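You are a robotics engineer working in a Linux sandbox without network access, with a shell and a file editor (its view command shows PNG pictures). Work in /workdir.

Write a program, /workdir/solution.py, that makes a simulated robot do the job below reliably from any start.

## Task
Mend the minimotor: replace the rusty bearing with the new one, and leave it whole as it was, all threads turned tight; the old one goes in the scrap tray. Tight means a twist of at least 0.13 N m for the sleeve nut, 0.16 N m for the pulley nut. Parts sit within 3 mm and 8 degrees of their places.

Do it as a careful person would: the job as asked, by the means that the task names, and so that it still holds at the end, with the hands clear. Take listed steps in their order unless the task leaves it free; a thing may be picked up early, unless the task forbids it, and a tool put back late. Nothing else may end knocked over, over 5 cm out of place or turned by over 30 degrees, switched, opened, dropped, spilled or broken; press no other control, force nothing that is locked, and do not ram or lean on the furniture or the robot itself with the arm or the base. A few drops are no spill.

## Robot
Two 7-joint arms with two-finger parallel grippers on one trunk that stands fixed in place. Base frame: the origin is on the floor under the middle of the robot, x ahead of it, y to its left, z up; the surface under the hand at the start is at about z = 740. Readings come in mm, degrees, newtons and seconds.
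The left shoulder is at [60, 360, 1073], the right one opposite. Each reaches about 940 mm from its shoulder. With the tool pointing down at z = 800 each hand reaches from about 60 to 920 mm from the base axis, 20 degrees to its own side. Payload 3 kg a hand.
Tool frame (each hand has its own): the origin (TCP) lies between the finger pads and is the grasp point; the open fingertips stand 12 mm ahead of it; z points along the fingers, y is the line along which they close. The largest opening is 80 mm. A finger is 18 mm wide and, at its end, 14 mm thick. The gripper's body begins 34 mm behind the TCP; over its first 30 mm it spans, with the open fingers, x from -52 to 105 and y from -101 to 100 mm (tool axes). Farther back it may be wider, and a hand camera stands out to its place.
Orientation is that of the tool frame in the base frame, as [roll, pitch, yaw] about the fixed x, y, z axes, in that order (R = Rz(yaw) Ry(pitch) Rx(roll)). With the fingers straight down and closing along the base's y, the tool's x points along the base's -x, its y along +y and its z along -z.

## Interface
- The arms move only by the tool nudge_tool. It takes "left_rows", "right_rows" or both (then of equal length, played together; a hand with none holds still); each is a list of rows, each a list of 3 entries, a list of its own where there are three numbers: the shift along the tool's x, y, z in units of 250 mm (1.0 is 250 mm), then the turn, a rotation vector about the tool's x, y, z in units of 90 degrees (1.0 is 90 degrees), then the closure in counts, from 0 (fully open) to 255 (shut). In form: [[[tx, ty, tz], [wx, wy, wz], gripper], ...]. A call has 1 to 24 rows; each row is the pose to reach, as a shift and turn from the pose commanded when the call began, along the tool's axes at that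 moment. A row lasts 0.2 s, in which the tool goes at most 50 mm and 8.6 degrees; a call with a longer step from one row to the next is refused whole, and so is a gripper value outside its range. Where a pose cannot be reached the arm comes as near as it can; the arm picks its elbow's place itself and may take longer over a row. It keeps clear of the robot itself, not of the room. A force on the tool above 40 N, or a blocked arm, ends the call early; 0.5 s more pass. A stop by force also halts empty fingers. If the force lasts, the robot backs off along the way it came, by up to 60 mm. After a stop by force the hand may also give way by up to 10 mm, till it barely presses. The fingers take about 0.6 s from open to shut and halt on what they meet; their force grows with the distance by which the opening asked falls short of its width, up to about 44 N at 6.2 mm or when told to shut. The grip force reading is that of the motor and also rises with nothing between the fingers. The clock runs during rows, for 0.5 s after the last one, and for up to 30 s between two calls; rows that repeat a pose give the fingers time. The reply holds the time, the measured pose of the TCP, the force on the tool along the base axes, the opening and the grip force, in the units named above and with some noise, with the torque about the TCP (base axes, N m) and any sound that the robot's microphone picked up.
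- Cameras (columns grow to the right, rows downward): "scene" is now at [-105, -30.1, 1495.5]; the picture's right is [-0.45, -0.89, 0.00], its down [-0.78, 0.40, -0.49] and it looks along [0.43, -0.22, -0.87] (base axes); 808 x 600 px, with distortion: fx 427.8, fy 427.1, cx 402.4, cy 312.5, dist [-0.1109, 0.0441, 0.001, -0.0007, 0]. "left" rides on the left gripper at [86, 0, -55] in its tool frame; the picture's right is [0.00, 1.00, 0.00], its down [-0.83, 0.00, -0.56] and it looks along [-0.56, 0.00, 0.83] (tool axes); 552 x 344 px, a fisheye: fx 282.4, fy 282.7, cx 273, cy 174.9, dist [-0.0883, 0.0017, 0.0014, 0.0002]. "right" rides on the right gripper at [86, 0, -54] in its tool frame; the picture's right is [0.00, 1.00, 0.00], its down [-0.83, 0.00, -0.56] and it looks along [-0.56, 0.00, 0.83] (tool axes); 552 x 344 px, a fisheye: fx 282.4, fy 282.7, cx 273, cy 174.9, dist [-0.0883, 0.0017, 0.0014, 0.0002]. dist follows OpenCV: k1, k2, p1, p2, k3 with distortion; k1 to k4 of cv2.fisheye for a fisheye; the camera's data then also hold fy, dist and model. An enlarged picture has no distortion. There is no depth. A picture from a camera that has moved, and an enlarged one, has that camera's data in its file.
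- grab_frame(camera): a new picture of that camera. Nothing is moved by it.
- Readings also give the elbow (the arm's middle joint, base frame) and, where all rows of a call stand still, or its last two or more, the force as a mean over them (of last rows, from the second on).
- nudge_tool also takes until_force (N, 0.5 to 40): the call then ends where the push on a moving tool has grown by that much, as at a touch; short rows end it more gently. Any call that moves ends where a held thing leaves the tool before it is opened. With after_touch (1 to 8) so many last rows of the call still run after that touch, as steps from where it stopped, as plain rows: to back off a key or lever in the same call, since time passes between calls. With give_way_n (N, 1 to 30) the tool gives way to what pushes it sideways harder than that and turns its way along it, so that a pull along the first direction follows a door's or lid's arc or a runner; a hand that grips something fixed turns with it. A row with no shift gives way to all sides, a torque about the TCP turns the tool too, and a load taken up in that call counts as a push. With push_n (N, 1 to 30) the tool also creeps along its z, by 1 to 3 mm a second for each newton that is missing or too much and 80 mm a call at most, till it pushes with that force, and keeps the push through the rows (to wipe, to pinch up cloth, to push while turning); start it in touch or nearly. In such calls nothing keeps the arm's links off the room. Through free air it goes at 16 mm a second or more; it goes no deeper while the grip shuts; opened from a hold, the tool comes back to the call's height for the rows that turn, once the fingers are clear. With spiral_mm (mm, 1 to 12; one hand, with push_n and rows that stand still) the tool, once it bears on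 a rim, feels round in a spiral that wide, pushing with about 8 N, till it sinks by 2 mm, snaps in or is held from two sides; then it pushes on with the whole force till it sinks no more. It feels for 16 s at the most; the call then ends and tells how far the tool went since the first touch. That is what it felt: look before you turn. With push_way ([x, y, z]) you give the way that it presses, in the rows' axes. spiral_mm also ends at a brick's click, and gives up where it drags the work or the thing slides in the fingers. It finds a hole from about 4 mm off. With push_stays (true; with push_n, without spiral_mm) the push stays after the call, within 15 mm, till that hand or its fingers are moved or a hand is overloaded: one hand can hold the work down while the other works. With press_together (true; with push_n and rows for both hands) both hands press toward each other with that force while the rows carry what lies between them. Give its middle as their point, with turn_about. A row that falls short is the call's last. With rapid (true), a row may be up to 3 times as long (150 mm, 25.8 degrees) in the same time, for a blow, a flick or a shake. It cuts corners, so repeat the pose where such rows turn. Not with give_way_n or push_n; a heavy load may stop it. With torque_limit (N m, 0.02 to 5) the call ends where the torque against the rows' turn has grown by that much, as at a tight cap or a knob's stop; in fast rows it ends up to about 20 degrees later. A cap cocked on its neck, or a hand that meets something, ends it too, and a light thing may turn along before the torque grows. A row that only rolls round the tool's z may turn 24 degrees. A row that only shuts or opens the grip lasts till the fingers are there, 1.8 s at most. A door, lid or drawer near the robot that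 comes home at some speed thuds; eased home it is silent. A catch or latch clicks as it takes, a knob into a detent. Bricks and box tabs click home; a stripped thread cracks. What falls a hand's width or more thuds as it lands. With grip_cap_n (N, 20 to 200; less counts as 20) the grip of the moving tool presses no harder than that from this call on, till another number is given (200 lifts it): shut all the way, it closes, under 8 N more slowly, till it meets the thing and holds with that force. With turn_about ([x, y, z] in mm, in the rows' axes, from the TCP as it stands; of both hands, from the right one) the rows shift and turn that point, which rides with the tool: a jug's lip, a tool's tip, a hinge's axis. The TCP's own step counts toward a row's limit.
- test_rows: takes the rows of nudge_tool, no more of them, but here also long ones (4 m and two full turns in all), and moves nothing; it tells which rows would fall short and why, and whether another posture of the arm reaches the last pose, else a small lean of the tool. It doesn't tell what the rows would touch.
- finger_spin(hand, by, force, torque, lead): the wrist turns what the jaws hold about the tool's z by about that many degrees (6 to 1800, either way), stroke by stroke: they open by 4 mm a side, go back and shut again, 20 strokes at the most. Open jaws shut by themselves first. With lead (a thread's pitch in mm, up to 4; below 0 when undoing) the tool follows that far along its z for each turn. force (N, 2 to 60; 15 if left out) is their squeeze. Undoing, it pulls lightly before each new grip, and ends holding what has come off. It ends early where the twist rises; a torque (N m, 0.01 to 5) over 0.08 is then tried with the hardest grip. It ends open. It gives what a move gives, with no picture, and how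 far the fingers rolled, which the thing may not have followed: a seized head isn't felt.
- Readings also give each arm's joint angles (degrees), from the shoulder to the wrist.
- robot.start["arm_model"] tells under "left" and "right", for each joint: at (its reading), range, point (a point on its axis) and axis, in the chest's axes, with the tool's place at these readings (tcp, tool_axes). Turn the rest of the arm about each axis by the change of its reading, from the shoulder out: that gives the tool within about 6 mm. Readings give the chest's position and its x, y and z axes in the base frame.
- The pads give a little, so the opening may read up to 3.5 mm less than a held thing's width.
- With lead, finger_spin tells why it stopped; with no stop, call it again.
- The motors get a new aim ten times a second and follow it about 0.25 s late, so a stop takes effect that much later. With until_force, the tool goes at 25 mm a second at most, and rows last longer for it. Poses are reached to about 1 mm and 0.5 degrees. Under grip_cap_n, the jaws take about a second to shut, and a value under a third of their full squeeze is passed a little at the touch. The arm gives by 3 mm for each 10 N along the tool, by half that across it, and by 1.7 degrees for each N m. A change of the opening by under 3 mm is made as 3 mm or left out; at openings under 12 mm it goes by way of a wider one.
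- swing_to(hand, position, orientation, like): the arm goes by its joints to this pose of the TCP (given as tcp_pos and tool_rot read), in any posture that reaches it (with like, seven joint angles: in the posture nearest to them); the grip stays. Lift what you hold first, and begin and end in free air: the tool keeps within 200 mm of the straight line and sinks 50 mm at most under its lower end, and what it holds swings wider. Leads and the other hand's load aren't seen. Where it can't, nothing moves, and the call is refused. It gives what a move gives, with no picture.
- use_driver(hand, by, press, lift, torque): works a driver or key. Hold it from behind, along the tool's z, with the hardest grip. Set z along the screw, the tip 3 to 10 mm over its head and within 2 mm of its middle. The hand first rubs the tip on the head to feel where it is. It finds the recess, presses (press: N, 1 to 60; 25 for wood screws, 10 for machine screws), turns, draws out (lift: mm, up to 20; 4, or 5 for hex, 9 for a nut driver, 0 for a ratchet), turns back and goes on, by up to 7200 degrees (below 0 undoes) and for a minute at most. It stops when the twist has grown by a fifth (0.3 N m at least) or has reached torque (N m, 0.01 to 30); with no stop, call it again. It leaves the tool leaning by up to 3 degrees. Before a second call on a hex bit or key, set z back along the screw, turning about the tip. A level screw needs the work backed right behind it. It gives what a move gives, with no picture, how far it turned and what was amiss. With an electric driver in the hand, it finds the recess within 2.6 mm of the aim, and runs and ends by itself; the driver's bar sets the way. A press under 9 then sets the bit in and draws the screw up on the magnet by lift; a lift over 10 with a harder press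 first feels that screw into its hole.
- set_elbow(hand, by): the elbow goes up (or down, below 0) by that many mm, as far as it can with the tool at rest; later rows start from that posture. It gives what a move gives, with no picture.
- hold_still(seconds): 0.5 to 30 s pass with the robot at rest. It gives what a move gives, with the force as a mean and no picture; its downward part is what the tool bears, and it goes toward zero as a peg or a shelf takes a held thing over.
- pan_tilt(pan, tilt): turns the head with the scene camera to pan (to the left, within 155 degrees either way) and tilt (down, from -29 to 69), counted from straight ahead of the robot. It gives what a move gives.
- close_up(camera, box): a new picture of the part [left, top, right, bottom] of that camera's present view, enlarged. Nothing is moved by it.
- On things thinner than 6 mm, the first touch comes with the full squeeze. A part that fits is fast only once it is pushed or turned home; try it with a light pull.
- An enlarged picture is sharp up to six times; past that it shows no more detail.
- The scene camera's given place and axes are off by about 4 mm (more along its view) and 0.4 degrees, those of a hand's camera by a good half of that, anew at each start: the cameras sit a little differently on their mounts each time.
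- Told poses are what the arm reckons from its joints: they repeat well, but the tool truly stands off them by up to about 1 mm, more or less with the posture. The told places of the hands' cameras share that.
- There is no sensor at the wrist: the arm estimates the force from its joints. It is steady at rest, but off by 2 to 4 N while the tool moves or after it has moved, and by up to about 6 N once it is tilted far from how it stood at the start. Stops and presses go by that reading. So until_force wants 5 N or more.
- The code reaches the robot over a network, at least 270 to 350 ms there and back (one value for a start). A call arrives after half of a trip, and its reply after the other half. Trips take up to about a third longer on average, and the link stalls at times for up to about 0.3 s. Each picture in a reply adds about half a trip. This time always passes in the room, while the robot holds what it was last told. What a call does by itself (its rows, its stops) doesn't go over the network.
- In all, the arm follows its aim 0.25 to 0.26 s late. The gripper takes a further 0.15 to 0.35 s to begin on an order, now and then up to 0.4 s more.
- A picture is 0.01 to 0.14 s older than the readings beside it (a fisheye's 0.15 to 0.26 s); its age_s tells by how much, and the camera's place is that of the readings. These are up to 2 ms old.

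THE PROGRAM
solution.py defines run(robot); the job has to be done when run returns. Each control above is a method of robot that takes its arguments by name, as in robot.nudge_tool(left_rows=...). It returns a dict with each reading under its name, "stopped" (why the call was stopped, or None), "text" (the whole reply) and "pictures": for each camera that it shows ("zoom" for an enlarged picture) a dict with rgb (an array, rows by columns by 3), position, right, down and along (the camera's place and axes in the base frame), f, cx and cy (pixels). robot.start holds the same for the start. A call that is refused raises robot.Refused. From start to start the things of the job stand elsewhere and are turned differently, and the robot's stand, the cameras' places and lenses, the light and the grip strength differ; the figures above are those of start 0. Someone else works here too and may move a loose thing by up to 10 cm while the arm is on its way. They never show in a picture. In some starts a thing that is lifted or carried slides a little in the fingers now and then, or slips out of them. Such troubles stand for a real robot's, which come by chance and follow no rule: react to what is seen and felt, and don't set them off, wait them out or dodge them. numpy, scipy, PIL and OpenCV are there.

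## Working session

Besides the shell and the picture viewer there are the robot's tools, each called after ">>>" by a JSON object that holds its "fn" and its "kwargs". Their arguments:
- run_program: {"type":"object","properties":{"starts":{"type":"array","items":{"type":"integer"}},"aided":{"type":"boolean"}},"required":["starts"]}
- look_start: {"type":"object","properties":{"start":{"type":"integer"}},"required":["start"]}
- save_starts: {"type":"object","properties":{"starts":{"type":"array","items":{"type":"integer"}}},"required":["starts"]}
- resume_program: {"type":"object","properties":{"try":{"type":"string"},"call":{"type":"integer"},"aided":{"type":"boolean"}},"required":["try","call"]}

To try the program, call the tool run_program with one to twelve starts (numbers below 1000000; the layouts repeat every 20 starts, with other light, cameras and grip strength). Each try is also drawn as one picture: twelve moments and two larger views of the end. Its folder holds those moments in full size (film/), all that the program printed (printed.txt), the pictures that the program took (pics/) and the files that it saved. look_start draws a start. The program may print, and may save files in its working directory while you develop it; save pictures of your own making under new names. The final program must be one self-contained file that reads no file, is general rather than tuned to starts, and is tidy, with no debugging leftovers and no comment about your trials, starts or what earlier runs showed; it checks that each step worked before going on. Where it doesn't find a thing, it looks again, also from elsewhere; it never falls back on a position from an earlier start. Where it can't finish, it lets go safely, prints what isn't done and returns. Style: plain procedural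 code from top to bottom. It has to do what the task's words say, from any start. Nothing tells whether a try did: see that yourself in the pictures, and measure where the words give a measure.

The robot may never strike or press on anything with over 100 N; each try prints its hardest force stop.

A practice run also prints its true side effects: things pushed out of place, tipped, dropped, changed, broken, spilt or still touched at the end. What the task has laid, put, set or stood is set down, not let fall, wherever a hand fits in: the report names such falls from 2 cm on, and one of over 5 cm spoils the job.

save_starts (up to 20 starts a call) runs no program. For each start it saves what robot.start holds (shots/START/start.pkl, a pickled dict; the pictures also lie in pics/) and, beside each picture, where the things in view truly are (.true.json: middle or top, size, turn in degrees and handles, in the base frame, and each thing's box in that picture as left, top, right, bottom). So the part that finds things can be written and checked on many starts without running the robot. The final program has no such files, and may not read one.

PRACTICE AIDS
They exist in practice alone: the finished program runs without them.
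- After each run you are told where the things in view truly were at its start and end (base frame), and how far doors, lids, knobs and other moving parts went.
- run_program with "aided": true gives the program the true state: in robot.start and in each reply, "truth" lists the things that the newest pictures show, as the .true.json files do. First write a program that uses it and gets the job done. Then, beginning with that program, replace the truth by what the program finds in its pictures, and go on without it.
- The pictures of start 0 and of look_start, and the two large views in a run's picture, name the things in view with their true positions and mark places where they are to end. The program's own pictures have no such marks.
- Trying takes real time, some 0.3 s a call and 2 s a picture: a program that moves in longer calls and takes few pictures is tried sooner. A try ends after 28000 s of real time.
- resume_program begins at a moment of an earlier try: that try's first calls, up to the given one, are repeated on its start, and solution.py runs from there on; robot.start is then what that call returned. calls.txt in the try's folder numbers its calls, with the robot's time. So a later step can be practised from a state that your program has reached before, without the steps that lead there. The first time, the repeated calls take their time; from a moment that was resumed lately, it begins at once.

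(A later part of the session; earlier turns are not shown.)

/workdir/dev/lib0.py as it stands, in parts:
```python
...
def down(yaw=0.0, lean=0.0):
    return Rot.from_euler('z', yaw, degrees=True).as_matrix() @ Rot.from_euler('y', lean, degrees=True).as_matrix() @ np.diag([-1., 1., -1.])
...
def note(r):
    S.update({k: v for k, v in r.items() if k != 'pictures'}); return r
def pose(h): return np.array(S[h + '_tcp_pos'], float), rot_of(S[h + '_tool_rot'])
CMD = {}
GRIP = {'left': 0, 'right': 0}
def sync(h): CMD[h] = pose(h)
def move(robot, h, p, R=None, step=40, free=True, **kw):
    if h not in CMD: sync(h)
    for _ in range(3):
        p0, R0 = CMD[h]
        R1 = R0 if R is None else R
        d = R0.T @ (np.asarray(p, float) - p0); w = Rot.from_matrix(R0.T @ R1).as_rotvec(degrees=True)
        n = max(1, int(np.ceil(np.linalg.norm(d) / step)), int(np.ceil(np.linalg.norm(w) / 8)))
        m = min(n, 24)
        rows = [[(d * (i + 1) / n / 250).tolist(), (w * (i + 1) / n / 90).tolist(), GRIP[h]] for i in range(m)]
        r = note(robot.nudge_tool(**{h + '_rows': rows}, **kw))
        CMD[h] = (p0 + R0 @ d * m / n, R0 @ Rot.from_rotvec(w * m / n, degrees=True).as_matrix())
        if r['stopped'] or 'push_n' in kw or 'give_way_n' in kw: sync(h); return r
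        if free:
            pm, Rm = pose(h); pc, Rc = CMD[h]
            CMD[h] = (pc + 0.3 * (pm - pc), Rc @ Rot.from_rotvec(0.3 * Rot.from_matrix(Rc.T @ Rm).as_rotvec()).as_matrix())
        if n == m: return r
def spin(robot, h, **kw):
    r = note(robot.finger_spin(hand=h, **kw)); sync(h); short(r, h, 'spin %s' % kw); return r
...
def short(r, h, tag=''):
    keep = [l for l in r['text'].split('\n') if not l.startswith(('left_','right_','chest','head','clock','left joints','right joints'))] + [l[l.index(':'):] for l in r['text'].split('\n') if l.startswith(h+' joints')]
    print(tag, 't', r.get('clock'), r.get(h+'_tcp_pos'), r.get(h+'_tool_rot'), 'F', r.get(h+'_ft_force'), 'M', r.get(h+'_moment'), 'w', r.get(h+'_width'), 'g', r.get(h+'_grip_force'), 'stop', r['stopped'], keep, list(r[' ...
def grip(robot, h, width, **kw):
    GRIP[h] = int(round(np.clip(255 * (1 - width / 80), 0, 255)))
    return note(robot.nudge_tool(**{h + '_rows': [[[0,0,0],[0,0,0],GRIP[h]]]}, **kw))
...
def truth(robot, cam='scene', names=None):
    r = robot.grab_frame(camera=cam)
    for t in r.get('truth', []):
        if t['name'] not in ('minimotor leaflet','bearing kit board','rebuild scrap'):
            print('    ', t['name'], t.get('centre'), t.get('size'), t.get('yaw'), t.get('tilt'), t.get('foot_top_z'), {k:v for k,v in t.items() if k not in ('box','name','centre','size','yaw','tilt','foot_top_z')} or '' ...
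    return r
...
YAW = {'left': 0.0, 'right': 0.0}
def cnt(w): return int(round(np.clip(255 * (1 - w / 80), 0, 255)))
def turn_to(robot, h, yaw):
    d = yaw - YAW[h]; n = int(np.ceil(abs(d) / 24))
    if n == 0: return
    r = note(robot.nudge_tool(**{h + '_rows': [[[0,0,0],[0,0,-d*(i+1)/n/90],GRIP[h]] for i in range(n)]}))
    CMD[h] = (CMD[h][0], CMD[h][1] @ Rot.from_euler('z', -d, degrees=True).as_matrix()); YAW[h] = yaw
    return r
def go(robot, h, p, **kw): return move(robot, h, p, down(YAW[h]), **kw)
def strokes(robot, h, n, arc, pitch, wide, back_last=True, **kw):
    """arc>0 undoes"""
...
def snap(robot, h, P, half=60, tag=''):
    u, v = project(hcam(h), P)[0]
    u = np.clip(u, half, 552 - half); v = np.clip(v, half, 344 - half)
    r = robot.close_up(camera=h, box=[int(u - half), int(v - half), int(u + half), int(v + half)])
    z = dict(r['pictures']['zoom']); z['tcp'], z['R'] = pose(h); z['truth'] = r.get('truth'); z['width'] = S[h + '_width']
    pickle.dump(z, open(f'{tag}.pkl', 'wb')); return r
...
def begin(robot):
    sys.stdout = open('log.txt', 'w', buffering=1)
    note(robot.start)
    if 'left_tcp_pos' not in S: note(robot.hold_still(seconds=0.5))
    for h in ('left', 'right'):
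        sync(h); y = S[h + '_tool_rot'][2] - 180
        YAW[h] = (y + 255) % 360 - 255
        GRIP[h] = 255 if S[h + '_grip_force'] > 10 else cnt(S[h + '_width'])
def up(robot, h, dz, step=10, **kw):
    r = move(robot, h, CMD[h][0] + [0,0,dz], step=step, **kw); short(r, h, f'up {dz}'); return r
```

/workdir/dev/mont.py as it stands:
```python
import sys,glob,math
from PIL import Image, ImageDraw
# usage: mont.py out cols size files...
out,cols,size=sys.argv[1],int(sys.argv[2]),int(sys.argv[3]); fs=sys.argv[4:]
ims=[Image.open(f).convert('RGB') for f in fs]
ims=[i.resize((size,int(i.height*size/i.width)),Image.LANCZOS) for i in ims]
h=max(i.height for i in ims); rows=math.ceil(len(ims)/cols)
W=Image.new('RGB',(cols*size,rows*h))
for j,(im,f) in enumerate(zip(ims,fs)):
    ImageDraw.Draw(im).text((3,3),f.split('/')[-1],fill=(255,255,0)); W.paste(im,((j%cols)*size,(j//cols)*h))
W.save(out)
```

```bash
cd /workdir && cat runs/017_start0/log.txt | sed 's/the commanded pose now.*\[/[/; s/stops so far[^]]*\]//' | cut -c1-330 | grep -v -e rusty -e pulley -e collar -e shirt; tail -63 runs/017_start0/calls.txt | sed 's/nudge_tool/n/' | tr '\n' ';'; python3 dev/mont.py view/a.png 3 550 $(ls runs/017_start0/pics/*zoom.png | tail -5)
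```

```text
up -45 t 512.5 [454.7, -3.8, 909.8] [-179.9, -42.2, 134.9] F [1.2, 2.1, 1.4] M [-0.02, 0.08, 0.36] w 38.8 g 44.2 stop None [''] []
up -20 t 517.2 [454.5, -3.9, 890.1] [-179.8, -42.2, 134.9] F [2.1, 1.4, 1.1] M [-0.01, 0.27, 0.28] w 38.8 g 44.3 stop None [''] []
     new bearing [455.0, -4.0, 881.0] [40.0, 40.0, 12.0] -144.0 0 [875.0, 887.0] 
up -12 t 520.1 [454.8, -4.0, 881.1] [179.9, -42.2, 135.0] F [1.8, 2.4, 8.3] M [0.02, 0.18, 0.41] w 38.8 g 44.3 stop None [''] []
     new bearing [455.0, -4.0, 872.0] [40.0, 40.0, 12.0] -144.0 0 [866.0, 878.0] 
 t 521.9 [454.9, -4.1, 881.1] [179.9, -42.2, 135.0] F [1.9, 2.1, 8.3] M [0.02, 0.18, 0.4] w 38.8 g 44.2 stop None [' []
up -6.890729999999962 t 523.5 [454.9, -4.0, 881.2] [-179.9, -42.2, 134.9] F [1.3, -0.2, 0.9] M [0.15, 0.15, 0.3] w 38.8 g 44.3 stop stopped in row 4 (right hand): the force on the tool changed by as much as was asked; []
     new bearing [455.0, -4.0, 872.0] [40.0, 40.0, 12.0] -144.0 0 [866.0, 878.0] 
 t 525.3 [454.9, -4.1, 881.2] [-179.9, -42.2, 134.9] F [1.3, -0.1, 0.9] M [0.16, 0.15, 0.29] w 38.8 g 44.6 stop None [' []
up -9.200000000000045 t 527.1 [454.9, -4.2, 881.2] [-179.9, -42.2, 134.9] F [1.4, 0.5, 1.3] M [0.12, 0.04, 0.38] w 38.8 g 43.8 stop stopped in row 4 (right hand): the force on the tool changed by as much as was asked; []
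     new bearing [455.0, -4.0, 872.0] [40.0, 40.0, 12.0] -144.0 0 [866.0, 878.0] 
 t 528.8 [454.9, -4.2, 881.2] [-179.9, -42.2, 134.9] F [1.6, 0.5, 1.1] M [0.14, 0.04, 0.39] w 38.8 g 44.1 stop None [' []
up -9.200000000000045 t 530.7 [454.9, -4.2, 881.2] [-179.9, -42.2, 134.9] F [3.2, -0.4, 0.9] M [0.29, 0.14, 0.36] w 38.8 g 43.9 stop stopped in row 5 (right hand): the force on the tool changed by as much as was asked; []
     new bearing [455.0, -4.0, 872.0] [40.0, 40.0, 12.0] -144.0 0 [866.0, 878.0] 
 t 532.5 [454.9, -4.1, 881.2] [-179.9, -42.2, 134.9] F [3.2, -0.3, 0.8] M [0.29, 0.14, 0.37] w 38.8 g 44.1 stop None [' []
 t 533.7 [454.3, -3.8, 881.6] [-179.9, -42.2, 134.9] F [3.1, 1.0, 0.5] M [0.15, 0.12, 0.34] w 51.8 g 0.1 stop None [''] []
up 80 t 536.1 [453.7, -4.4, 961.1] [-179.9, -42.2, 134.9] F [2.5, 1.4, 1.3] M [0.02, 0.16, 0.31] w 51.8 g 0.1 stop None [''] []
     new bearing [455.0, -4.0, 872.0] [40.0, 40.0, 12.0] -144.0 0 [866.0, 878.0] 
     minimotor body [467.0, -4.0, 846.0] [112.0, 136.0, 179.0] -90.0 0 [757.0, 936.0] 
up -12 t 546.8 [483.0, 159.9, 788.2] [-179.8, -42.2, -135.2] F [2.6, 1.8, 4.1] M [0.13, -0.03, -0.01] w 61.6 g 0.0 stop None [''] []
 t 548.8 [483.1, 160.0, 788.3] [-180.0, -42.1, -135.0] F [2.2, 1.4, 2.8] M [0.03, -0.05, -0.04] w 49.6 g 44.0 stop None [''] []
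up 30 t 550.3 [482.7, 160.8, 817.7] [-180.0, -42.1, -135.0] F [2.0, -0.5, -1.6] M [0.05, 0.01, -0.29] w 49.6 g 44.3 stop None [''] []
     end shield [455.0, -5.0, 970.0] [112.0, 112.0, 32.0] -90.0 0 [953.0, 986.0] 
     minimotor body [467.0, -4.0, 846.0] [112.0, 136.0, 179.0] -90.0 0 [757.0, 936.0] 
up -70 t 560.7 [454.2, -4.6, 915.2] [-180.0, -41.9, -134.9] F [2.5, 0.9, 0.3] M [0.04, -0.02, 0.03] w 49.6 g 43.5 stop None [''] []
     end shield [455.0, -4.0, 899.0] [112.0, 112.0, 32.0] -90.0 0 [883.0, 916.0] 
     minimotor body [467.0, -4.0, 846.0] [112.0, 136.0, 179.0] -90.0 0 [757.0, 936.0] 
up -32.93399999999997 t 567.2 [454.0, -4.7, 887.0] [-180.0, -41.9, -134.9] F [2.8, 1.2, 2.6] M [-0.06, -0.12, 0.04] w 49.6 g 44.0 stop stopped in row 16 (left hand): the force on the tool changed by as much as was asked; []
     end shield [455.0, -4.0, 872.0] [112.0, 112.0, 32.0] -90.0 0 [856.0, 888.0] 
 t 569.1 [454.0, -4.7, 887.0] [-180.0, -41.9, -134.9] F [2.7, 1.1, 2.8] M [-0.06, -0.1, 0.05] w 49.6 g 44.1 stop None [' []
up -5.0 t 570.9 [453.8, -4.6, 887.0] [-180.0, -42.0, -135.0] F [2.0, 0.5, 1.9] M [-0.07, -0.12, -0.01] w 49.6 g 43.6 stop stopped in row 3 (left hand): the force on the tool changed by as much as was asked; []
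     end shield [455.0, -4.0, 872.0] [112.0, 112.0, 32.0] -90.0 0 [856.0, 888.0] 
 t 572.7 [454.0, -4.6, 887.0] [-180.0, -42.0, -134.9] F [2.1, 0.4, 1.9] M [-0.08, -0.14, -0.02] w 49.6 g 44.0 stop None [' []
up -5.0 t 574.3 [453.8, -4.6, 887.1] [179.9, -41.9, -134.9] F [2.1, -0.3, -0.9] M [-0.01, -0.09, -0.16] w 49.6 g 43.9 stop stopped in row 3 (left hand): the force on the tool changed by as much as was asked; []
     end shield [454.0, -4.0, 872.0] [112.0, 112.0, 32.0] -90.0 0 [856.0, 888.0] 
 t 576.2 [453.9, -4.8, 887.0] [-180.0, -41.9, -134.9] F [2.1, -0.2, 0.9] M [0.02, -0.09, -0.14] w 49.6 g 44.2 stop None [' []
 t 577.6 [453.9, -4.8, 887.0] [-180.0, -41.9, -134.9] F [2.0, -0.2, 2.1] M [0.02, -0.11, -0.14] w 59.6 g 0.0 stop None [''] []
up 80 t 580.3 [454.5, -4.9, 967.0] [180.0, -41.8, -134.9] F [1.7, 1.5, 1.8] M [-0.14, -0.14, 0.02] w 59.6 g 0.1 stop None [''] []
     end shield [455.0, -4.0, 872.0] [112.0, 112.0, 32.0] -90.0 0 [856.0, 888.0] 
     minimotor body [467.0, -4.0, 846.0] [112.0, 136.0, 179.0] -90.0 0 [757.0, 936.0] 
up -22.5 t 587.3 [362.0, 125.7, 791.8] [-179.9, 0.0, -179.9] F [0.1, 0.1, 3.5] M [-0.02, -0.06, 0.07] w 31.6 g 0.0 stop None [''] []
 t 588.8 [361.9, 125.7, 791.9] [-179.9, 0.0, -179.9] F [-0.2, -0.1, 3.6] M [0.0, -0.08, 0.06] w 18.6 g 43.9 stop None [''] []
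up 25 t 590.6 [361.9, 125.9, 817.4] [-179.9, 0.0, -179.9] F [0.8, -0.3, 2.5] M [0.04, 0.07, -0.07] w 18.6 g 44.1 stop None [''] []
     end shield [455.0, -4.0, 872.0] [112.0, 112.0, 32.0] -90.0 0 [856.0, 888.0] 
     sleeve nut [453.0, 40.0, 911.0] [20.0, 20.0, 32.0] -135.0 0 [895.0, 927.0] 
     sleeve nut [340.0, 186.0, 767.0] [20.0, 20.0, 32.0] -111.0 90 [754.0, 779.0] 
268 508.2 s n;269 509.2 s n;270 512.5 s n;271 513.8 s n;272 514.2 s close_up;273 517.2 s n;274 517.5 s grab_frame;275 520.1 s n;276 520.4 s grab_frame;277 521.9 s hold_still;278 523.5 s n;279 523.9 s grab_frame;280 525.3 s hold_still;281 527.1 s n;282 527.4 s grab_frame;283 528.8 s hold_still;284 530.7 s n;285 531.0 s grab_frame;286 532.5 s hold_still;287 533.7 s n;288 536.1 s n;289 537.4 s n;290 537.7 s close_up;291 538.2 s grab_frame;292 540.9 s n;293 543.6 s n;294 545.2 s n;295 546.8 s n;296 548.8 s n;297 550.3 s n;298 552.1 s n;299 554.0 s n;300 555.2 s n;301 555.6 s close_up;302 556.0 s grab_frame;303 560.7 s n;304 562.0 s n;305 562.3 s close_up;306 562.9 s grab_frame;307 567.2 s n;308 567.6 s grab_frame;309 569.1 s hold_still;310 570.9 s n;311 571.2 s grab_frame;312 572.7 s hold_still;313 574.3 s n;314 574.7 s grab_frame;315 576.2 s hold_still;316 577.6 s n;317 580.3 s n;318 580.6 s grab_frame;319 583.2 s n;320 584.9 s n;321 587.3 s n;322 588.8 s n;323 590.6 s n;324 592.3 s n;325 594.0 s n;326 595.7 s n;327 596.7 s n;328 597.9 s n;329 598.2 s close_up;330 598.7 s grab_frame;
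```

View /workdir/view/a.png

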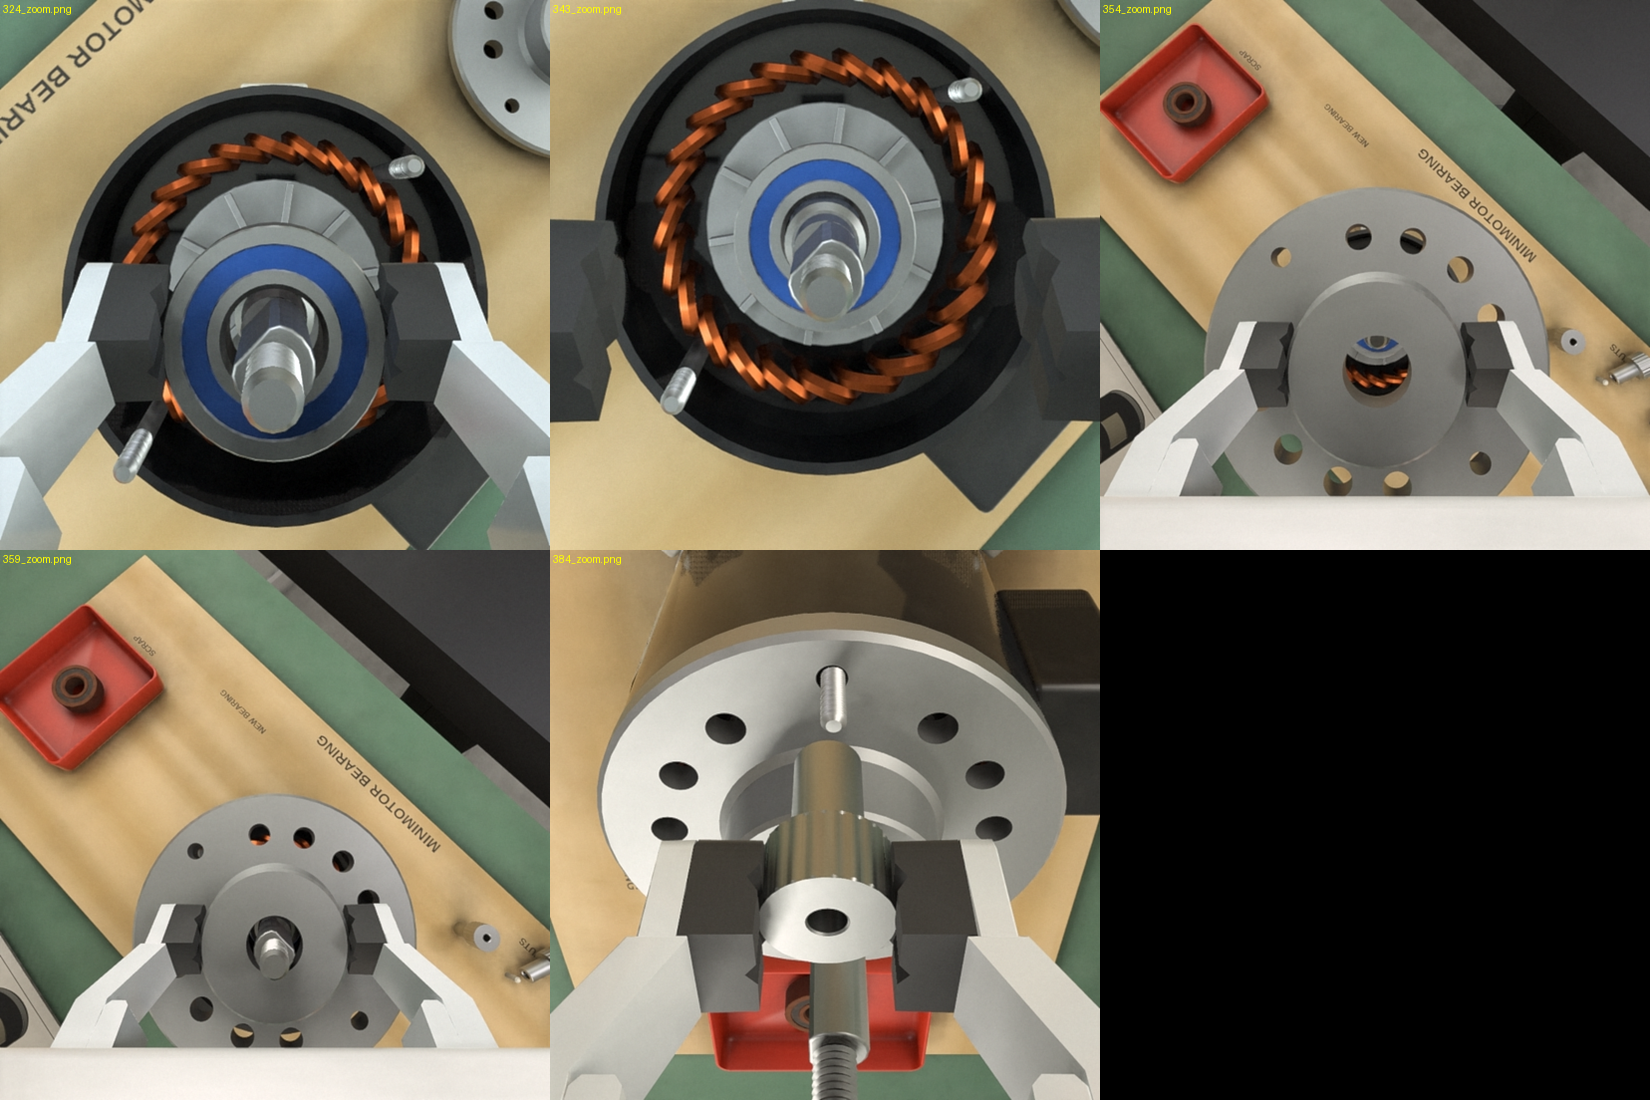

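```bash
cd /workdir && cat dev/lib0.py > solution.py && cat >> solution.py <<'EOF'

def settle(robot,h,n=2):
    return note(robot.nudge_tool(**{h + '_rows': [[[0,0,0],[0,0,0],GRIP[h]]]*n}))
def press(robot,h,f,n=8,**kw):
    way = (pose(h)[1].T @ [0,0,-1]).tolist()
    r = note(robot.nudge_tool(**{h + '_rows': [[[0,0,0],[0,0,0],GRIP[h]]]*n}, push_n=f, push_way=way, **kw)); sync(h); short(r,h,f'press {f}'); return r
def run(robot):
    begin(robot); h='right'
    for f in (10,14,18,22,26):
        r=press(robot,h,f,12); truth(robot,h,['new bearing'])
    short(grip(robot,h,52),h); up(robot,h,80); truth(robot,h,['bearing','body'])
    M = np.array([454.7,-3.9,0]); at = lambda x,y,z: M + [x,y,z]
    move(robot,h,at(0,-330,1050),down(0,0))
    h='left'; M = np.array([453.5,-4.3,0]); R = down(45,42); GRIP[h]=cnt(60)
    move(robot,h,at(30,165,950),R); move(robot,h,[483,159.8,800],R); up(robot,h,-12,step=3,until_force=6); short(grip(robot,h,0),h)
    up(robot,h,30); move(robot,h,at(30,165,985),R); move(robot,h,[453.9,-4.1,985],R)
    up(robot,h,-70,step=4,until_force=7)
    r=up(robot,h,882-CMD[h][0][2],step=2,until_force=7); truth(robot,h,['shield'])
    for f in (10,16,22):
        r=press(robot,h,f,12); truth(robot,h,['shield'])
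    short(grip(robot,h,60),h); up(robot,h,80); truth(robot,h,['shield','body'])
    move(robot,h,at(-92,130,965),down(0,0)); YAW[h]=0; GRIP[h]=cnt(32)
    go(robot,h,[362.0,125.7,815]); up(robot,h,-22.5,step=3,until_force=6); short(grip(robot,h,0),h); up(robot,h,25,step=5)
    go(robot,h,at(-92,130,960)); go(robot,h,at(0,45,960)); turn_to(robot,h,-90); go(robot,h,at(0,45,930)); settle(robot,h); snap(robot,h,pose(h)[0]-[0,0,30],90,'sleeve_over_stud'); truth(robot,h,['sleeve','shield'])
EOF
```

```text
(no output)
```

>>> {"fn": "resume_program", "kwargs": {"try": "017_start0", "call": 278, "aided": true}}

```text
start 0: the program ran to its end; ended at 607 s after 45 calls; force stops 0; side effects: rebuild nut0 is still touched; picture: runs/018_start0/film.png
truly, at the start (base frame, mm): end shield middle [455.0, -5.0, 871.0], turned -90.0 degrees; drive pulley middle [455.0, -5.0, 911.0], turned -90.0 degrees; new bearing middle [338.0, -190.0, 763.0], turned 171.0 degrees; sleeve nut middle [455.0, 40.0, 885.0], turned -90.0 degrees; sleeve nut middle [455.0, -50.0, 885.0], turned -90.0 degrees; pulley nut middle [455.0, -5.0, 931.0], turned -90.0 degrees; rebuild scrap top [450.0, -260.0, 761.0], turned -90.0 degrees; minimotor leaflet middle [742.0, -201.0, 873.0], turned -96.0 degrees; minimotor body middle [467.0, -5.0, 846.0], turned -90.0 degrees; scrap tray middle [450.0, -260.0, 768.0], turned -90.0 degrees; bearing kit board middle [445.0, -5.0, 763.0], turned -90.0 degrees
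truly, at the end (base frame, mm): end shield middle [455.0, -4.0, 871.0], turned -90.0 degrees; shaft collar middle [514.0, 275.0, 763.0], turned -2.0 degrees; drive pulley middle [435.0, 275.0, 769.0], turned -90.0 degrees; sleeve nut middle [453.0, 40.0, 913.0], turned -136.0 degrees; sleeve nut middle [340.0, 186.0, 767.0], turned -111.0 degrees; pulley nut middle [352.0, 238.0, 768.0], turned 69.0 degrees; rusty bearing middle [451.0, -260.0, 767.0], turned -90.0 degrees; rebuild scrap top [450.0, -260.0, 761.0], turned -90.0 degrees; minimotor body middle [467.0, -4.0, 846.0], turned -90.0 degrees; bearing kit board middle [445.0, -5.0, 763.0], turned -90.0 degrees; scrap tray middle [450.0, -260.0, 768.0], turned -90.0 degrees; minimotor leaflet middle [742.0, -201.0, 873.0], turned -96.0 degrees; shop towel middle [696.0, -533.0, 756.0], its own corners [[722.0, -554.0, 741.0], [756.0, -466.0, 772.0], [716.0, -425.0, 741.0], [597.0, -639.0, 741.0]], 27% lying open
```

```bash
cd /workdir && cat > dev/log.sh <<'EOF'
cat runs/$1/log.txt | sed 's/the commanded pose now.*\[/[/; s/stops so far[^]]*\]//; s/the force on the tool changed by as much as was asked/touch/' | cut -c1-${2:-400}
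EOF
sh dev/log.sh 018_start0 | grep -v -e rusty -e pulley -e collar -e shirt; tail -4 runs/018_start0/calls.txt
```

```text
press 10 t 526.8 [454.9, -4.1, 881.3] [180.0, -42.2, 135.0] F [0.2, -1.8, 10.8] M [0.12, 0.16, 0.3] w 38.8 g 44.4 stop None [''] []
     new bearing [455.0, -4.0, 872.0] [40.0, 40.0, 12.0] -144.0 0 [866.0, 878.0] 
press 14 t 530.5 [455.0, -4.1, 881.2] [179.9, -42.2, 135.0] F [-0.7, 0.6, 13.3] M [0.15, 0.16, 0.28] w 38.8 g 44.2 stop None [''] []
     new bearing [455.0, -4.0, 872.0] [40.0, 40.0, 12.0] -144.0 0 [866.0, 878.0] 
press 18 t 534.1 [455.0, -4.1, 881.2] [179.8, -42.2, 135.0] F [-0.3, -0.4, 18.5] M [0.12, 0.19, 0.29] w 38.8 g 44.5 stop None [''] []
     new bearing [455.0, -4.0, 872.0] [40.0, 40.0, 12.0] -144.0 0 [866.0, 878.0] 
press 22 t 537.9 [455.0, -4.1, 881.1] [179.8, -42.2, 135.1] F [-1.3, -0.9, 21.1] M [0.13, 0.2, 0.28] w 38.8 g 44.2 stop None [''] []
     new bearing [455.0, -4.0, 872.0] [40.0, 40.0, 12.0] -144.0 0 [866.0, 878.0] 
press 26 t 541.6 [454.9, -4.0, 880.0] [-179.9, -42.2, 135.0] F [-4.1, -2.6, 23.5] M [0.11, 0.28, 0.43] w 38.8 g 44.1 stop None ['heard: snap', ''] []
     new bearing [455.0, -4.0, 871.0] [40.0, 40.0, 12.0] -144.0 0 [865.0, 877.0] 
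 t 543.8 [454.8, -4.0, 880.0] [-179.9, -42.2, 135.0] F [2.1, 0.2, 1.0] M [0.19, 0.2, 0.43] w 51.8 g 0.1 stop None [''] []
up 80 t 546.2 [454.4, -4.6, 951.2] [-179.9, -42.2, 134.9] F [3.3, 2.4, -0.7] M [0.08, 0.38, 0.46] w 51.8 g 0.0 stop None [''] []
     new bearing [455.0, -4.0, 871.0] [40.0, 40.0, 12.0] -144.0 0 [865.0, 877.0] 
     minimotor body [467.0, -4.0, 846.0] [112.0, 136.0, 179.0] -90.0 0 [757.0, 936.0] 
up -12 t 555.5 [483.4, 160.1, 788.0] [-179.8, -42.1, -135.1] F [2.2, -0.4, 3.5] M [0.18, -0.19, 0.01] w 61.6 g 0.0 stop None [''] []
 t 557.4 [483.3, 160.2, 788.0] [-179.9, -42.2, -135.1] F [2.0, 0.4, 3.5] M [0.08, -0.29, 0.04] w 49.6 g 43.8 stop None [''] []
up 30 t 559.1 [483.0, 160.5, 818.0] [-180.0, -42.1, -135.1] F [1.4, 0.1, -1.2] M [0.06, 0.01, -0.09] w 49.6 g 44.0 stop None [''] []
up -70 t 567.2 [453.9, -4.2, 914.8] [-179.9, -41.8, -135.0] F [0.9, 1.4, 0.5] M [-0.09, -0.28, 0.12] w 49.6 g 43.6 stop None [''] []
up -33.00300000000004 t 571.7 [454.3, -4.4, 885.9] [-179.9, -41.9, -135.0] F [3.2, -0.5, 2.3] M [0.09, -0.07, -0.04] w 49.6 g 44.1 stop stopped in row 17 (left hand): touch; []
     end shield [455.0, -4.0, 871.0] [112.0, 112.0, 32.0] -90.0 0 [855.0, 887.0] 
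press 10 t 575.4 [454.4, -4.4, 885.9] [-179.9, -41.9, -135.1] F [1.6, -0.4, 6.9] M [0.21, -0.05, -0.11] w 49.6 g 43.8 stop None [''] []
     end shield [455.0, -4.0, 871.0] [112.0, 112.0, 32.0] -90.0 0 [855.0, 887.0] 
press 16 t 579.5 [454.4, -4.4, 885.8] [-179.9, -41.9, -135.1] F [-0.4, 0.3, 15.1] M [0.26, 0.08, -0.12] w 49.6 g 44.5 stop None [''] []
     end shield [455.0, -4.0, 871.0] [112.0, 112.0, 32.0] -90.0 0 [855.0, 887.0] 
press 22 t 583.1 [454.5, -4.4, 885.7] [-179.7, -41.9, -135.2] F [0.4, -0.4, 19.6] M [0.25, 0.05, -0.17] w 49.6 g 43.8 stop None [''] []
     end shield [455.0, -4.0, 871.0] [112.0, 112.0, 32.0] -90.0 0 [855.0, 887.0] 
 t 585.4 [454.5, -4.2, 885.6] [-179.7, -41.9, -135.1] F [2.1, -0.6, 2.6] M [0.03, -0.04, -0.03] w 59.6 g 0.0 stop None [''] []
up 80 t 587.9 [454.8, -4.4, 958.9] [179.8, -41.9, -134.7] F [2.0, -0.8, 0.9] M [-0.01, 0.16, -0.14] w 59.6 g 0.2 stop None [''] []
     end shield [455.0, -4.0, 871.0] [112.0, 112.0, 32.0] -90.0 0 [855.0, 887.0] 
     minimotor body [467.0, -4.0, 846.0] [112.0, 136.0, 179.0] -90.0 0 [757.0, 936.0] 
up -22.5 t 594.9 [361.9, 125.9, 789.5] [179.7, 0.1, -179.9] F [1.8, 0.0, 3.2] M [-0.02, 0.12, 0.07] w 31.6 g 0.1 stop None [''] []
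 t 596.5 [361.8, 126.0, 789.6] [179.7, 0.1, -179.9] F [1.1, 0.0, 3.5] M [-0.02, 0.02, 0.02] w 18.7 g 44.0 stop None [''] []
up 25 t 598.4 [362.0, 126.0, 814.4] [179.7, 0.1, -179.9] F [1.8, 2.3, 1.8] M [-0.26, 0.12, -0.11] w 18.7 g 44.3 stop None [''] []
     end shield [455.0, -4.0, 871.0] [112.0, 112.0, 32.0] -90.0 0 [855.0, 887.0] 
     sleeve nut [453.0, 40.0, 913.0] [20.0, 20.0, 32.0] -136.0 1 [897.0, 929.0] 
     sleeve nut [340.0, 186.0, 767.0] [20.0, 20.0, 32.0] -111.0 90 [754.0, 779.0] 
320 604.8 s nudge_tool
321 606.1 s nudge_tool
322 606.4 s close_up
323 606.9 s grab_frame
```

```bash
cd /workdir
cat dev/lib0.py > solution.py && cat >> solution.py <<'EOF'

def settle(robot,h,n=2):
    return note(robot.nudge_tool(**{h + '_rows': [[[0,0,0],[0,0,0],GRIP[h]]]*n}))
def run(robot):
    begin(robot); h='left'; YAW[h]=-90
    p = pose(h)[0] + [1.3,0.7,0]
    turn_to(robot,h,-30)
    go(robot,h,[p[0],p[1],920]); truth(robot,h,['sleeve']); up(robot,h,-18,step=2,until_force=6); truth(robot,h,['sleeve'])
    short(grip(robot,h,29),h); truth(robot,h,['sleeve']); go(robot,h,[p[0],p[1],909.5])
    for i in range(9):
        r = strokes(robot,h,2,-120,0.8,29, torque_limit=0.2); truth(robot,h,['sleeve'])
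        if r['stopped']: return
    for i in range(3):
        go(robot,h,[p[0],p[1],904.5]); short(grip(robot,h,0),h)
        for k in range(4):
            short(turn_to(robot,h,YAW[h]-20),h); truth(robot,h,['sleeve','shield'])
        short(grip(robot,h,29),h); turn_to(robot,h,-30)
    spin(robot,h,by=-30,force=30,torque=0.16,lead=0.8); truth(robot,h,['sleeve','shield'])
EOF
```

```text
(no output)
```

>>> {"fn": "resume_program", "kwargs": {"try": "018_start0", "call": 321, "aided": true}}

```text
start 0: the program ran to its end; ended at 755 s after 64 calls; force stops 0; side effects: none; picture: runs/019_start0/film.png
truly, at the start (base frame, mm): end shield middle [455.0, -5.0, 871.0], turned -90.0 degrees; drive pulley middle [455.0, -5.0, 911.0], turned -90.0 degrees; new bearing middle [338.0, -190.0, 763.0], turned 171.0 degrees; sleeve nut middle [455.0, 40.0, 885.0], turned -90.0 degrees; sleeve nut middle [455.0, -50.0, 885.0], turned -90.0 degrees; pulley nut middle [455.0, -5.0, 931.0], turned -90.0 degrees; rebuild scrap top [450.0, -260.0, 761.0], turned -90.0 degrees; minimotor leaflet middle [742.0, -201.0, 873.0], turned -96.0 degrees; minimotor body middle [467.0, -5.0, 846.0], turned -90.0 degrees; scrap tray middle [450.0, -260.0, 768.0], turned -90.0 degrees; bearing kit board middle [445.0, -5.0, 763.0], turned -90.0 degrees
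truly, at the end (base frame, mm): end shield middle [455.0, -3.0, 871.0], turned -86.0 degrees; shaft collar middle [514.0, 276.0, 763.0], turned -2.0 degrees; drive pulley middle [435.0, 275.0, 769.0], turned -90.0 degrees; sleeve nut middle [452.0, 41.0, 885.0], turned -118.0 degrees; sleeve nut middle [340.0, 187.0, 767.0], turned -111.0 degrees; pulley nut middle [352.0, 238.0, 768.0], turned 69.0 degrees; rusty bearing middle [451.0, -260.0, 767.0], turned -90.0 degrees; rebuild scrap top [450.0, -260.0, 761.0], turned -90.0 degrees; minimotor body middle [467.0, -3.0, 846.0], turned -87.0 degrees; bearing kit board middle [445.0, -5.0, 763.0], turned -90.0 degrees; scrap tray middle [450.0, -260.0, 768.0], turned -90.0 degrees; minimotor leaflet middle [742.0, -201.0, 873.0], turned -96.0 degrees; shop towel middle [696.0, -533.0, 756.0], its own corners [[722.0, -554.0, 741.0], [756.0, -466.0, 772.0], [716.0, -425.0, 741.0], [597.0, -639.0, 741.0]], 27% lying open
```

```bash
cd /workdir && sh dev/log.sh 019_start0 | grep -v -e rusty -e pulley -e collar -e shirt -e '340.0, 186'; tail -4 runs/019_start0/calls.txt; grep -n "spin" runs/0*/log.txt runs/0*/printed.txt | cut -c1-420 | head
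```

```text
     sleeve nut [456.0, 41.0, 904.0] [20.0, 20.0, 32.0] -76.0 1 [888.0, 920.0] 
up -18 t 611.0 [454.5, 41.2, 916.2] [-179.9, 0.1, 149.9] F [0.8, 0.6, 2.6] M [-0.06, 0.02, -0.06] w 18.7 g 44.2 stop stopped in row 5 (left hand): touch; []
     sleeve nut [456.0, 41.0, 899.0] [20.0, 20.0, 32.0] -76.0 1 [883.0, 916.0] 
 t 612.7 [454.5, 41.2, 916.1] [-179.9, 0.1, 149.9] F [0.9, 0.6, 2.9] M [-0.05, 0.0, -0.05] w 28.7 g 0.1 stop None [''] []
     sleeve nut [455.0, 41.0, 890.0] [20.0, 20.0, 32.0] -76.0 0 [874.0, 906.0] 
strokes t 623.2 [454.9, 42.1, 908.9] [179.9, 0.1, 150.6] F [1.8, 0.1, 1.1] M [0.01, 0.18, -0.07] w 28.6 g 0.1 stop None [''] []
     sleeve nut [455.0, 41.0, 889.0] [20.0, 20.0, 32.0] 47.0 0 [873.0, 905.0] 
strokes t 630.7 [454.8, 41.7, 908.7] [-179.9, 0.1, 150.9] F [1.4, 0.1, 0.7] M [0.0, 0.12, -0.08] w 28.6 g 0.0 stop None [''] []
     sleeve nut [455.0, 41.0, 889.0] [20.0, 20.0, 32.0] 167.0 0 [873.0, 905.0] 
strokes t 639.1 [454.7, 42.0, 908.3] [180.0, 0.1, 150.8] F [1.5, 0.1, 3.2] M [-0.04, 0.16, -0.04] w 28.6 g 0.1 stop None [''] []
     sleeve nut [455.0, 41.0, 888.0] [20.0, 20.0, 32.0] -73.0 0 [872.0, 904.0] 
strokes t 647.2 [454.5, 41.3, 907.8] [180.0, 0.1, 150.8] F [0.8, 0.6, 2.5] M [-0.08, 0.04, -0.13] w 28.6 g 0.0 stop None [''] []
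     sleeve nut [455.0, 41.0, 888.0] [20.0, 20.0, 32.0] 46.0 0 [872.0, 904.0] 
strokes t 657.5 [454.7, 41.4, 907.2] [-179.8, -0.1, 150.6] F [1.5, 0.9, 1.9] M [-0.15, 0.12, -0.01] w 28.6 g 0.1 stop None [''] []
     sleeve nut [455.0, 41.0, 887.0] [20.0, 20.0, 32.0] 168.0 0 [871.0, 903.0] 
strokes t 665.5 [454.8, 41.7, 906.7] [180.0, 0.1, 150.5] F [0.7, -0.1, 2.3] M [-0.08, 0.06, -0.06] w 28.6 g 0.1 stop None [''] []
     sleeve nut [455.0, 41.0, 887.0] [20.0, 20.0, 32.0] -73.0 0 [871.0, 903.0] 
strokes t 674.6 [454.3, 41.7, 906.3] [-179.8, 0.1, 150.8] F [0.9, -0.1, 1.8] M [-0.09, 0.09, -0.06] w 28.6 g 0.1 stop None [''] []
     sleeve nut [454.0, 41.0, 886.0] [20.0, 20.0, 32.0] 46.0 0 [870.0, 902.0] 
strokes t 682.7 [455.0, 42.2, 905.5] [-179.9, 0.1, 150.6] F [1.8, 0.8, 2.7] M [-0.12, 0.11, -0.03] w 28.6 g 0.0 stop None [''] []
     sleeve nut [454.0, 41.0, 885.0] [20.0, 20.0, 32.0] 165.0 0 [869.0, 901.0] 
strokes t 690.8 [454.9, 42.0, 904.7] [-179.8, 0.2, 150.6] F [0.0, -0.8, 2.6] M [0.06, -0.04, 0.02] w 28.6 g 0.1 stop None [''] []
     sleeve nut [454.0, 41.0, 885.0] [20.0, 20.0, 32.0] -74.0 0 [869.0, 901.0] 
 t 693.8 [454.3, 40.7, 904.6] [-179.7, 0.1, 150.0] F [-0.7, -1.0, 2.2] M [-0.26, -0.04, 0.05] w 18.6 g 44.1 stop None [''] []
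 t 694.8 [454.2, 40.5, 904.6] [-179.8, 0.1, 130.4] F [-1.0, -2.5, 2.8] M [-0.16, 0.05, -0.02] w 18.6 g 44.4 stop None [''] []
     end shield [455.0, -4.0, 871.0] [112.0, 112.0, 32.0] -89.0 0 [855.0, 887.0] 
     sleeve nut [454.0, 41.0, 885.0] [20.0, 20.0, 32.0] -94.0 0 [869.0, 901.0] 
 t 696.3 [453.9, 40.8, 904.6] [-179.8, 0.1, 110.7] F [-2.3, -0.9, 3.2] M [-0.21, -0.2, 0.21] w 18.7 g 43.6 stop None [''] []
     end shield [455.0, -4.0, 871.0] [112.0, 112.0, 32.0] -89.0 0 [855.0, 887.0] 
     sleeve nut [454.0, 41.0, 885.0] [20.0, 20.0, 32.0] -111.0 0 [869.0, 901.0] 
 t 697.9 [454.0, 41.7, 904.8] [-179.8, 0.1, 90.4] F [-0.3, -0.6, 3.1] M [0.04, 0.26, 0.03] w 19.0 g 44.5 stop None [''] []
     end shield [455.0, -4.0, 871.0] [112.0, 112.0, 32.0] -89.0 0 [855.0, 887.0] 
     sleeve nut [454.0, 41.0, 885.0] [20.0, 20.0, 32.0] -118.0 0 [869.0, 901.0] 
 t 699.4 [454.3, 41.9, 904.8] [-179.8, 0.1, 71.0] F [-0.1, -0.2, 3.2] M [0.06, -0.07, 0.27] w 18.6 g 44.1 stop None [''] []
     end shield [455.0, -4.0, 871.0] [112.0, 112.0, 32.0] -89.0 0 [855.0, 887.0] 
     sleeve nut [454.0, 41.0, 885.0] [20.0, 20.0, 32.0] -119.0 0 [869.0, 901.0] 
 t 701.5 [454.3, 41.9, 904.8] [-179.8, 0.1, 70.1] F [0.0, 0.4, 3.1] M [0.02, -0.06, -0.06] w 28.6 g 0.1 stop None [''] []
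 t 705.7 [454.1, 40.8, 905.2] [-180.0, -0.3, 150.1] F [1.5, -2.5, 1.8] M [-0.02, 0.21, -0.04] w 19.0 g 43.6 stop None [''] []
 t 706.7 [454.0, 40.9, 905.2] [-179.9, -0.3, 130.9] F [-0.6, -3.7, 2.6] M [-0.07, 0.07, 0.27] w 18.7 g 44.6 stop None [''] []
     end shield [455.0, -4.0, 871.0] [112.0, 112.0, 32.0] -89.0 0 [855.0, 887.0] 
     sleeve nut [454.0, 41.0, 885.0] [20.0, 20.0, 32.0] -119.0 0 [869.0, 901.0] 
 t 708.3 [453.7, 41.5, 905.0] [180.0, -0.4, 110.2] F [0.0, -0.2, 1.9] M [-0.13, 0.07, -0.06] w 18.7 g 44.4 stop None [''] []
     end shield [455.0, -4.0, 871.0] [112.0, 112.0, 32.0] -89.0 0 [855.0, 887.0] 
     sleeve nut [454.0, 41.0, 885.0] [20.0, 20.0, 32.0] -119.0 0 [869.0, 901.0] 
 t 710.0 [453.9, 41.4, 904.9] [180.0, 0.0, 90.6] F [-1.1, -2.5, 4.5] M [-0.04, 0.11, 0.11] w 19.0 g 43.4 stop None [''] []
     end shield [455.0, -4.0, 871.0] [112.0, 112.0, 32.0] -89.0 0 [855.0, 887.0] 
     sleeve nut [454.0, 41.0, 885.0] [20.0, 20.0, 32.0] -120.0 0 [869.0, 901.0] 
 t 711.7 [454.1, 41.5, 905.0] [-179.9, 0.1, 70.8] F [0.5, 1.0, 2.2] M [-0.15, 0.0, 0.19] w 18.7 g 43.5 stop None [''] []
     end shield [455.0, -4.0, 871.0] [112.0, 112.0, 32.0] -89.0 0 [855.0, 887.0] 
     sleeve nut [454.0, 41.0, 885.0] [20.0, 20.0, 32.0] -120.0 0 [869.0, 901.0] 
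 t 713.6 [454.1, 41.5, 905.0] [-179.9, 0.0, 70.1] F [0.2, 0.4, 1.6] M [-0.14, -0.01, -0.01] w 28.7 g 0.1 stop None [''] []
 t 717.6 [453.9, 40.8, 904.8] [-179.9, -0.1, 150.3] F [0.0, -0.6, 3.9] M [-0.22, 0.05, -0.07] w 19.0 g 43.9 stop None [''] []
 t 718.6 [453.9, 40.9, 904.9] [-179.9, -0.1, 130.8] F [0.4, -2.8, 2.8] M [-0.09, 0.09, 0.23] w 18.7 g 43.8 stop None [''] []
     end shield [455.0, -4.0, 871.0] [112.0, 112.0, 32.0] -89.0 0 [855.0, 887.0] 
     sleeve nut [454.0, 41.0, 885.0] [20.0, 20.0, 32.0] -120.0 0 [869.0, 901.0] 
     sleeve nut [341.0, 186.0, 767.0] [20.0, 20.0, 32.0] -111.0 90 [754.0, 779.0] 
 t 720.1 [453.9, 41.0, 904.9] [-180.0, -0.2, 110.3] F [0.1, 0.2, 2.1] M [-0.07, -0.02, 0.08] w 18.6 g 43.9 stop None [''] []
     end shield [455.0, -4.0, 871.0] [112.0, 112.0, 32.0] -89.0 0 [855.0, 887.0] 
     sleeve nut [454.0, 41.0, 885.0] [20.0, 20.0, 32.0] -121.0 0 [869.0, 901.0] 
     sleeve nut [341.0, 186.0, 767.0] [20.0, 20.0, 32.0] -111.0 90 [754.0, 779.0] 
 t 721.8 [454.0, 41.0, 904.9] [-180.0, -0.2, 90.4] F [2.3, -0.7, 2.2] M [0.11, 0.12, 0.05] w 19.0 g 44.0 stop None [''] []
     end shield [455.0, -4.0, 871.0] [112.0, 112.0, 32.0] -89.0 0 [855.0, 887.0] 
     sleeve nut [454.0, 41.0, 885.0] [20.0, 20.0, 32.0] -121.0 0 [869.0, 901.0] 
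     sleeve nut [341.0, 186.0, 767.0] [20.0, 20.0, 32.0] -111.0 90 [754.0, 779.0] 
 t 723.4 [454.1, 41.0, 904.9] [-179.9, -0.3, 70.5] F [1.0, -0.9, 2.0] M [-0.03, 0.08, 0.32] w 18.7 g 43.8 stop None [''] []
     end shield [455.0, -4.0, 871.0] [112.0, 112.0, 32.0] -89.0 0 [855.0, 887.0] 
     sleeve nut [454.0, 41.0, 885.0] [20.0, 20.0, 32.0] -121.0 0 [869.0, 901.0] 
     sleeve nut [341.0, 186.0, 767.0] [20.0, 20.0, 32.0] -111.0 90 [754.0, 779.0] 
 t 725.5 [454.1, 41.0, 905.0] [-179.9, -0.3, 70.4] F [0.7, -0.4, 2.0] M [-0.03, 0.05, 0.04] w 28.7 g 0.1 stop None [''] []
spin {'by': -30, 'force': 30, 'torque': 0.16, 'lead': 0.8} t 754.7 [457.6, 43.8, 905.9] [-179.5, -0.2, -155.7] F [0.6, 1.1, 1.3] M [-0.09, 0.04, -0.02] w 76.2 g 0.1 stop the twist at the wrist rose to the torque asked for [' []
     end shield [455.0, -3.0, 871.0] [112.0, 112.0, 32.0] -86.0 0 [855.0, 887.0] 
     sleeve nut [452.0, 41.0, 885.0] [20.0, 20.0, 32.0] -118.0 0 [869.0, 901.0] 
     sleeve nut [340.0, 187.0, 767.0] [20.0, 20.0, 32.0] -111.0 90 [754.0, 779.0] 
382 725.5 s nudge_tool
383 727.2 s nudge_tool
384 754.7 s finger_spin
385 755.1 s grab_frame
runs/019_start0/log.txt:90:spin {'by': -30, 'force': 30, 'torque': 0.16, 'lead': 0.8} t 754.7 [457.6, 43.8, 905.9] [-179.5, -0.2, -155.7] F [0.6, 1.1, 1.3] M [-0.09, 0.04, -0.02] w 76.2 g 0.1 stop the twist at the wrist rose to the torque asked for ['stops so far: 2, the hardest at 40 N', 'fingers rolled: -11.0', 'strokes: 2', 'stopped: the twist at the wrist rose to the torque asked for'] []
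runs/005_start0/printed.txt:5:spin {'by': -360, 'force': 30, 'torque': 0.6, 'lead': -1.25} t 55.0 [454.5, -4.7, 937.2] [179.9, 0.0, 125.2] F [1.3, 0.3, 0.5] M [0.02, -0.11, -0.07] w 42.8 g 0.0 stop None ['fingers rolled: -360.0', 'strokes: 5'] []
runs/005_start0/printed.txt:9:spin {'by': -1800, 'force': 30, 'lead': -1.25} t 122.2 [454.3, -5.0, 939.8] [179.6, 0.1, -124.6] F [0.6, 0.5, 1.7] M [-0.13, -0.03, -0.13] w 41.8 g 0.1 stop None ['fingers rolled: -830.0', 'strokes: 6'] []
runs/008_start0/printed.txt:1:spin {'by': -1800, 'force': 30, 'lead': -1.25} t 185.3 [454.7, -4.0, 942.5] [180.0, -0.2, -124.6] F [0.2, -0.3, 1.4] M [-0.07, -0.09, -0.03] w 41.8 g 0.1 stop None ['fingers rolled: -720.0', 'strokes: 5'] []
runs/008_start0/printed.txt:4:spin {'by': -1800, 'force': 30, 'lead': -1.25} t 232.1 [454.8, -4.1, 948.7] [-179.9, 0.3, -124.8] F [0.4, -1.1, 0.4] M [0.08, -0.07, -0.11] w 26.8 g 26.1 stop it has come off its thread and is still held ['fingers rolled: -540.0', 'strokes: 4', 'stopped: it has come off its thread and is still held'] []
```

```bash
cd /workdir
python3 dev/mont.py view/a.png 5 400 $(for i in $(seq 0 19); do echo shots/$i/pics/000_scene.png; done)
```

```text
(no output)
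```

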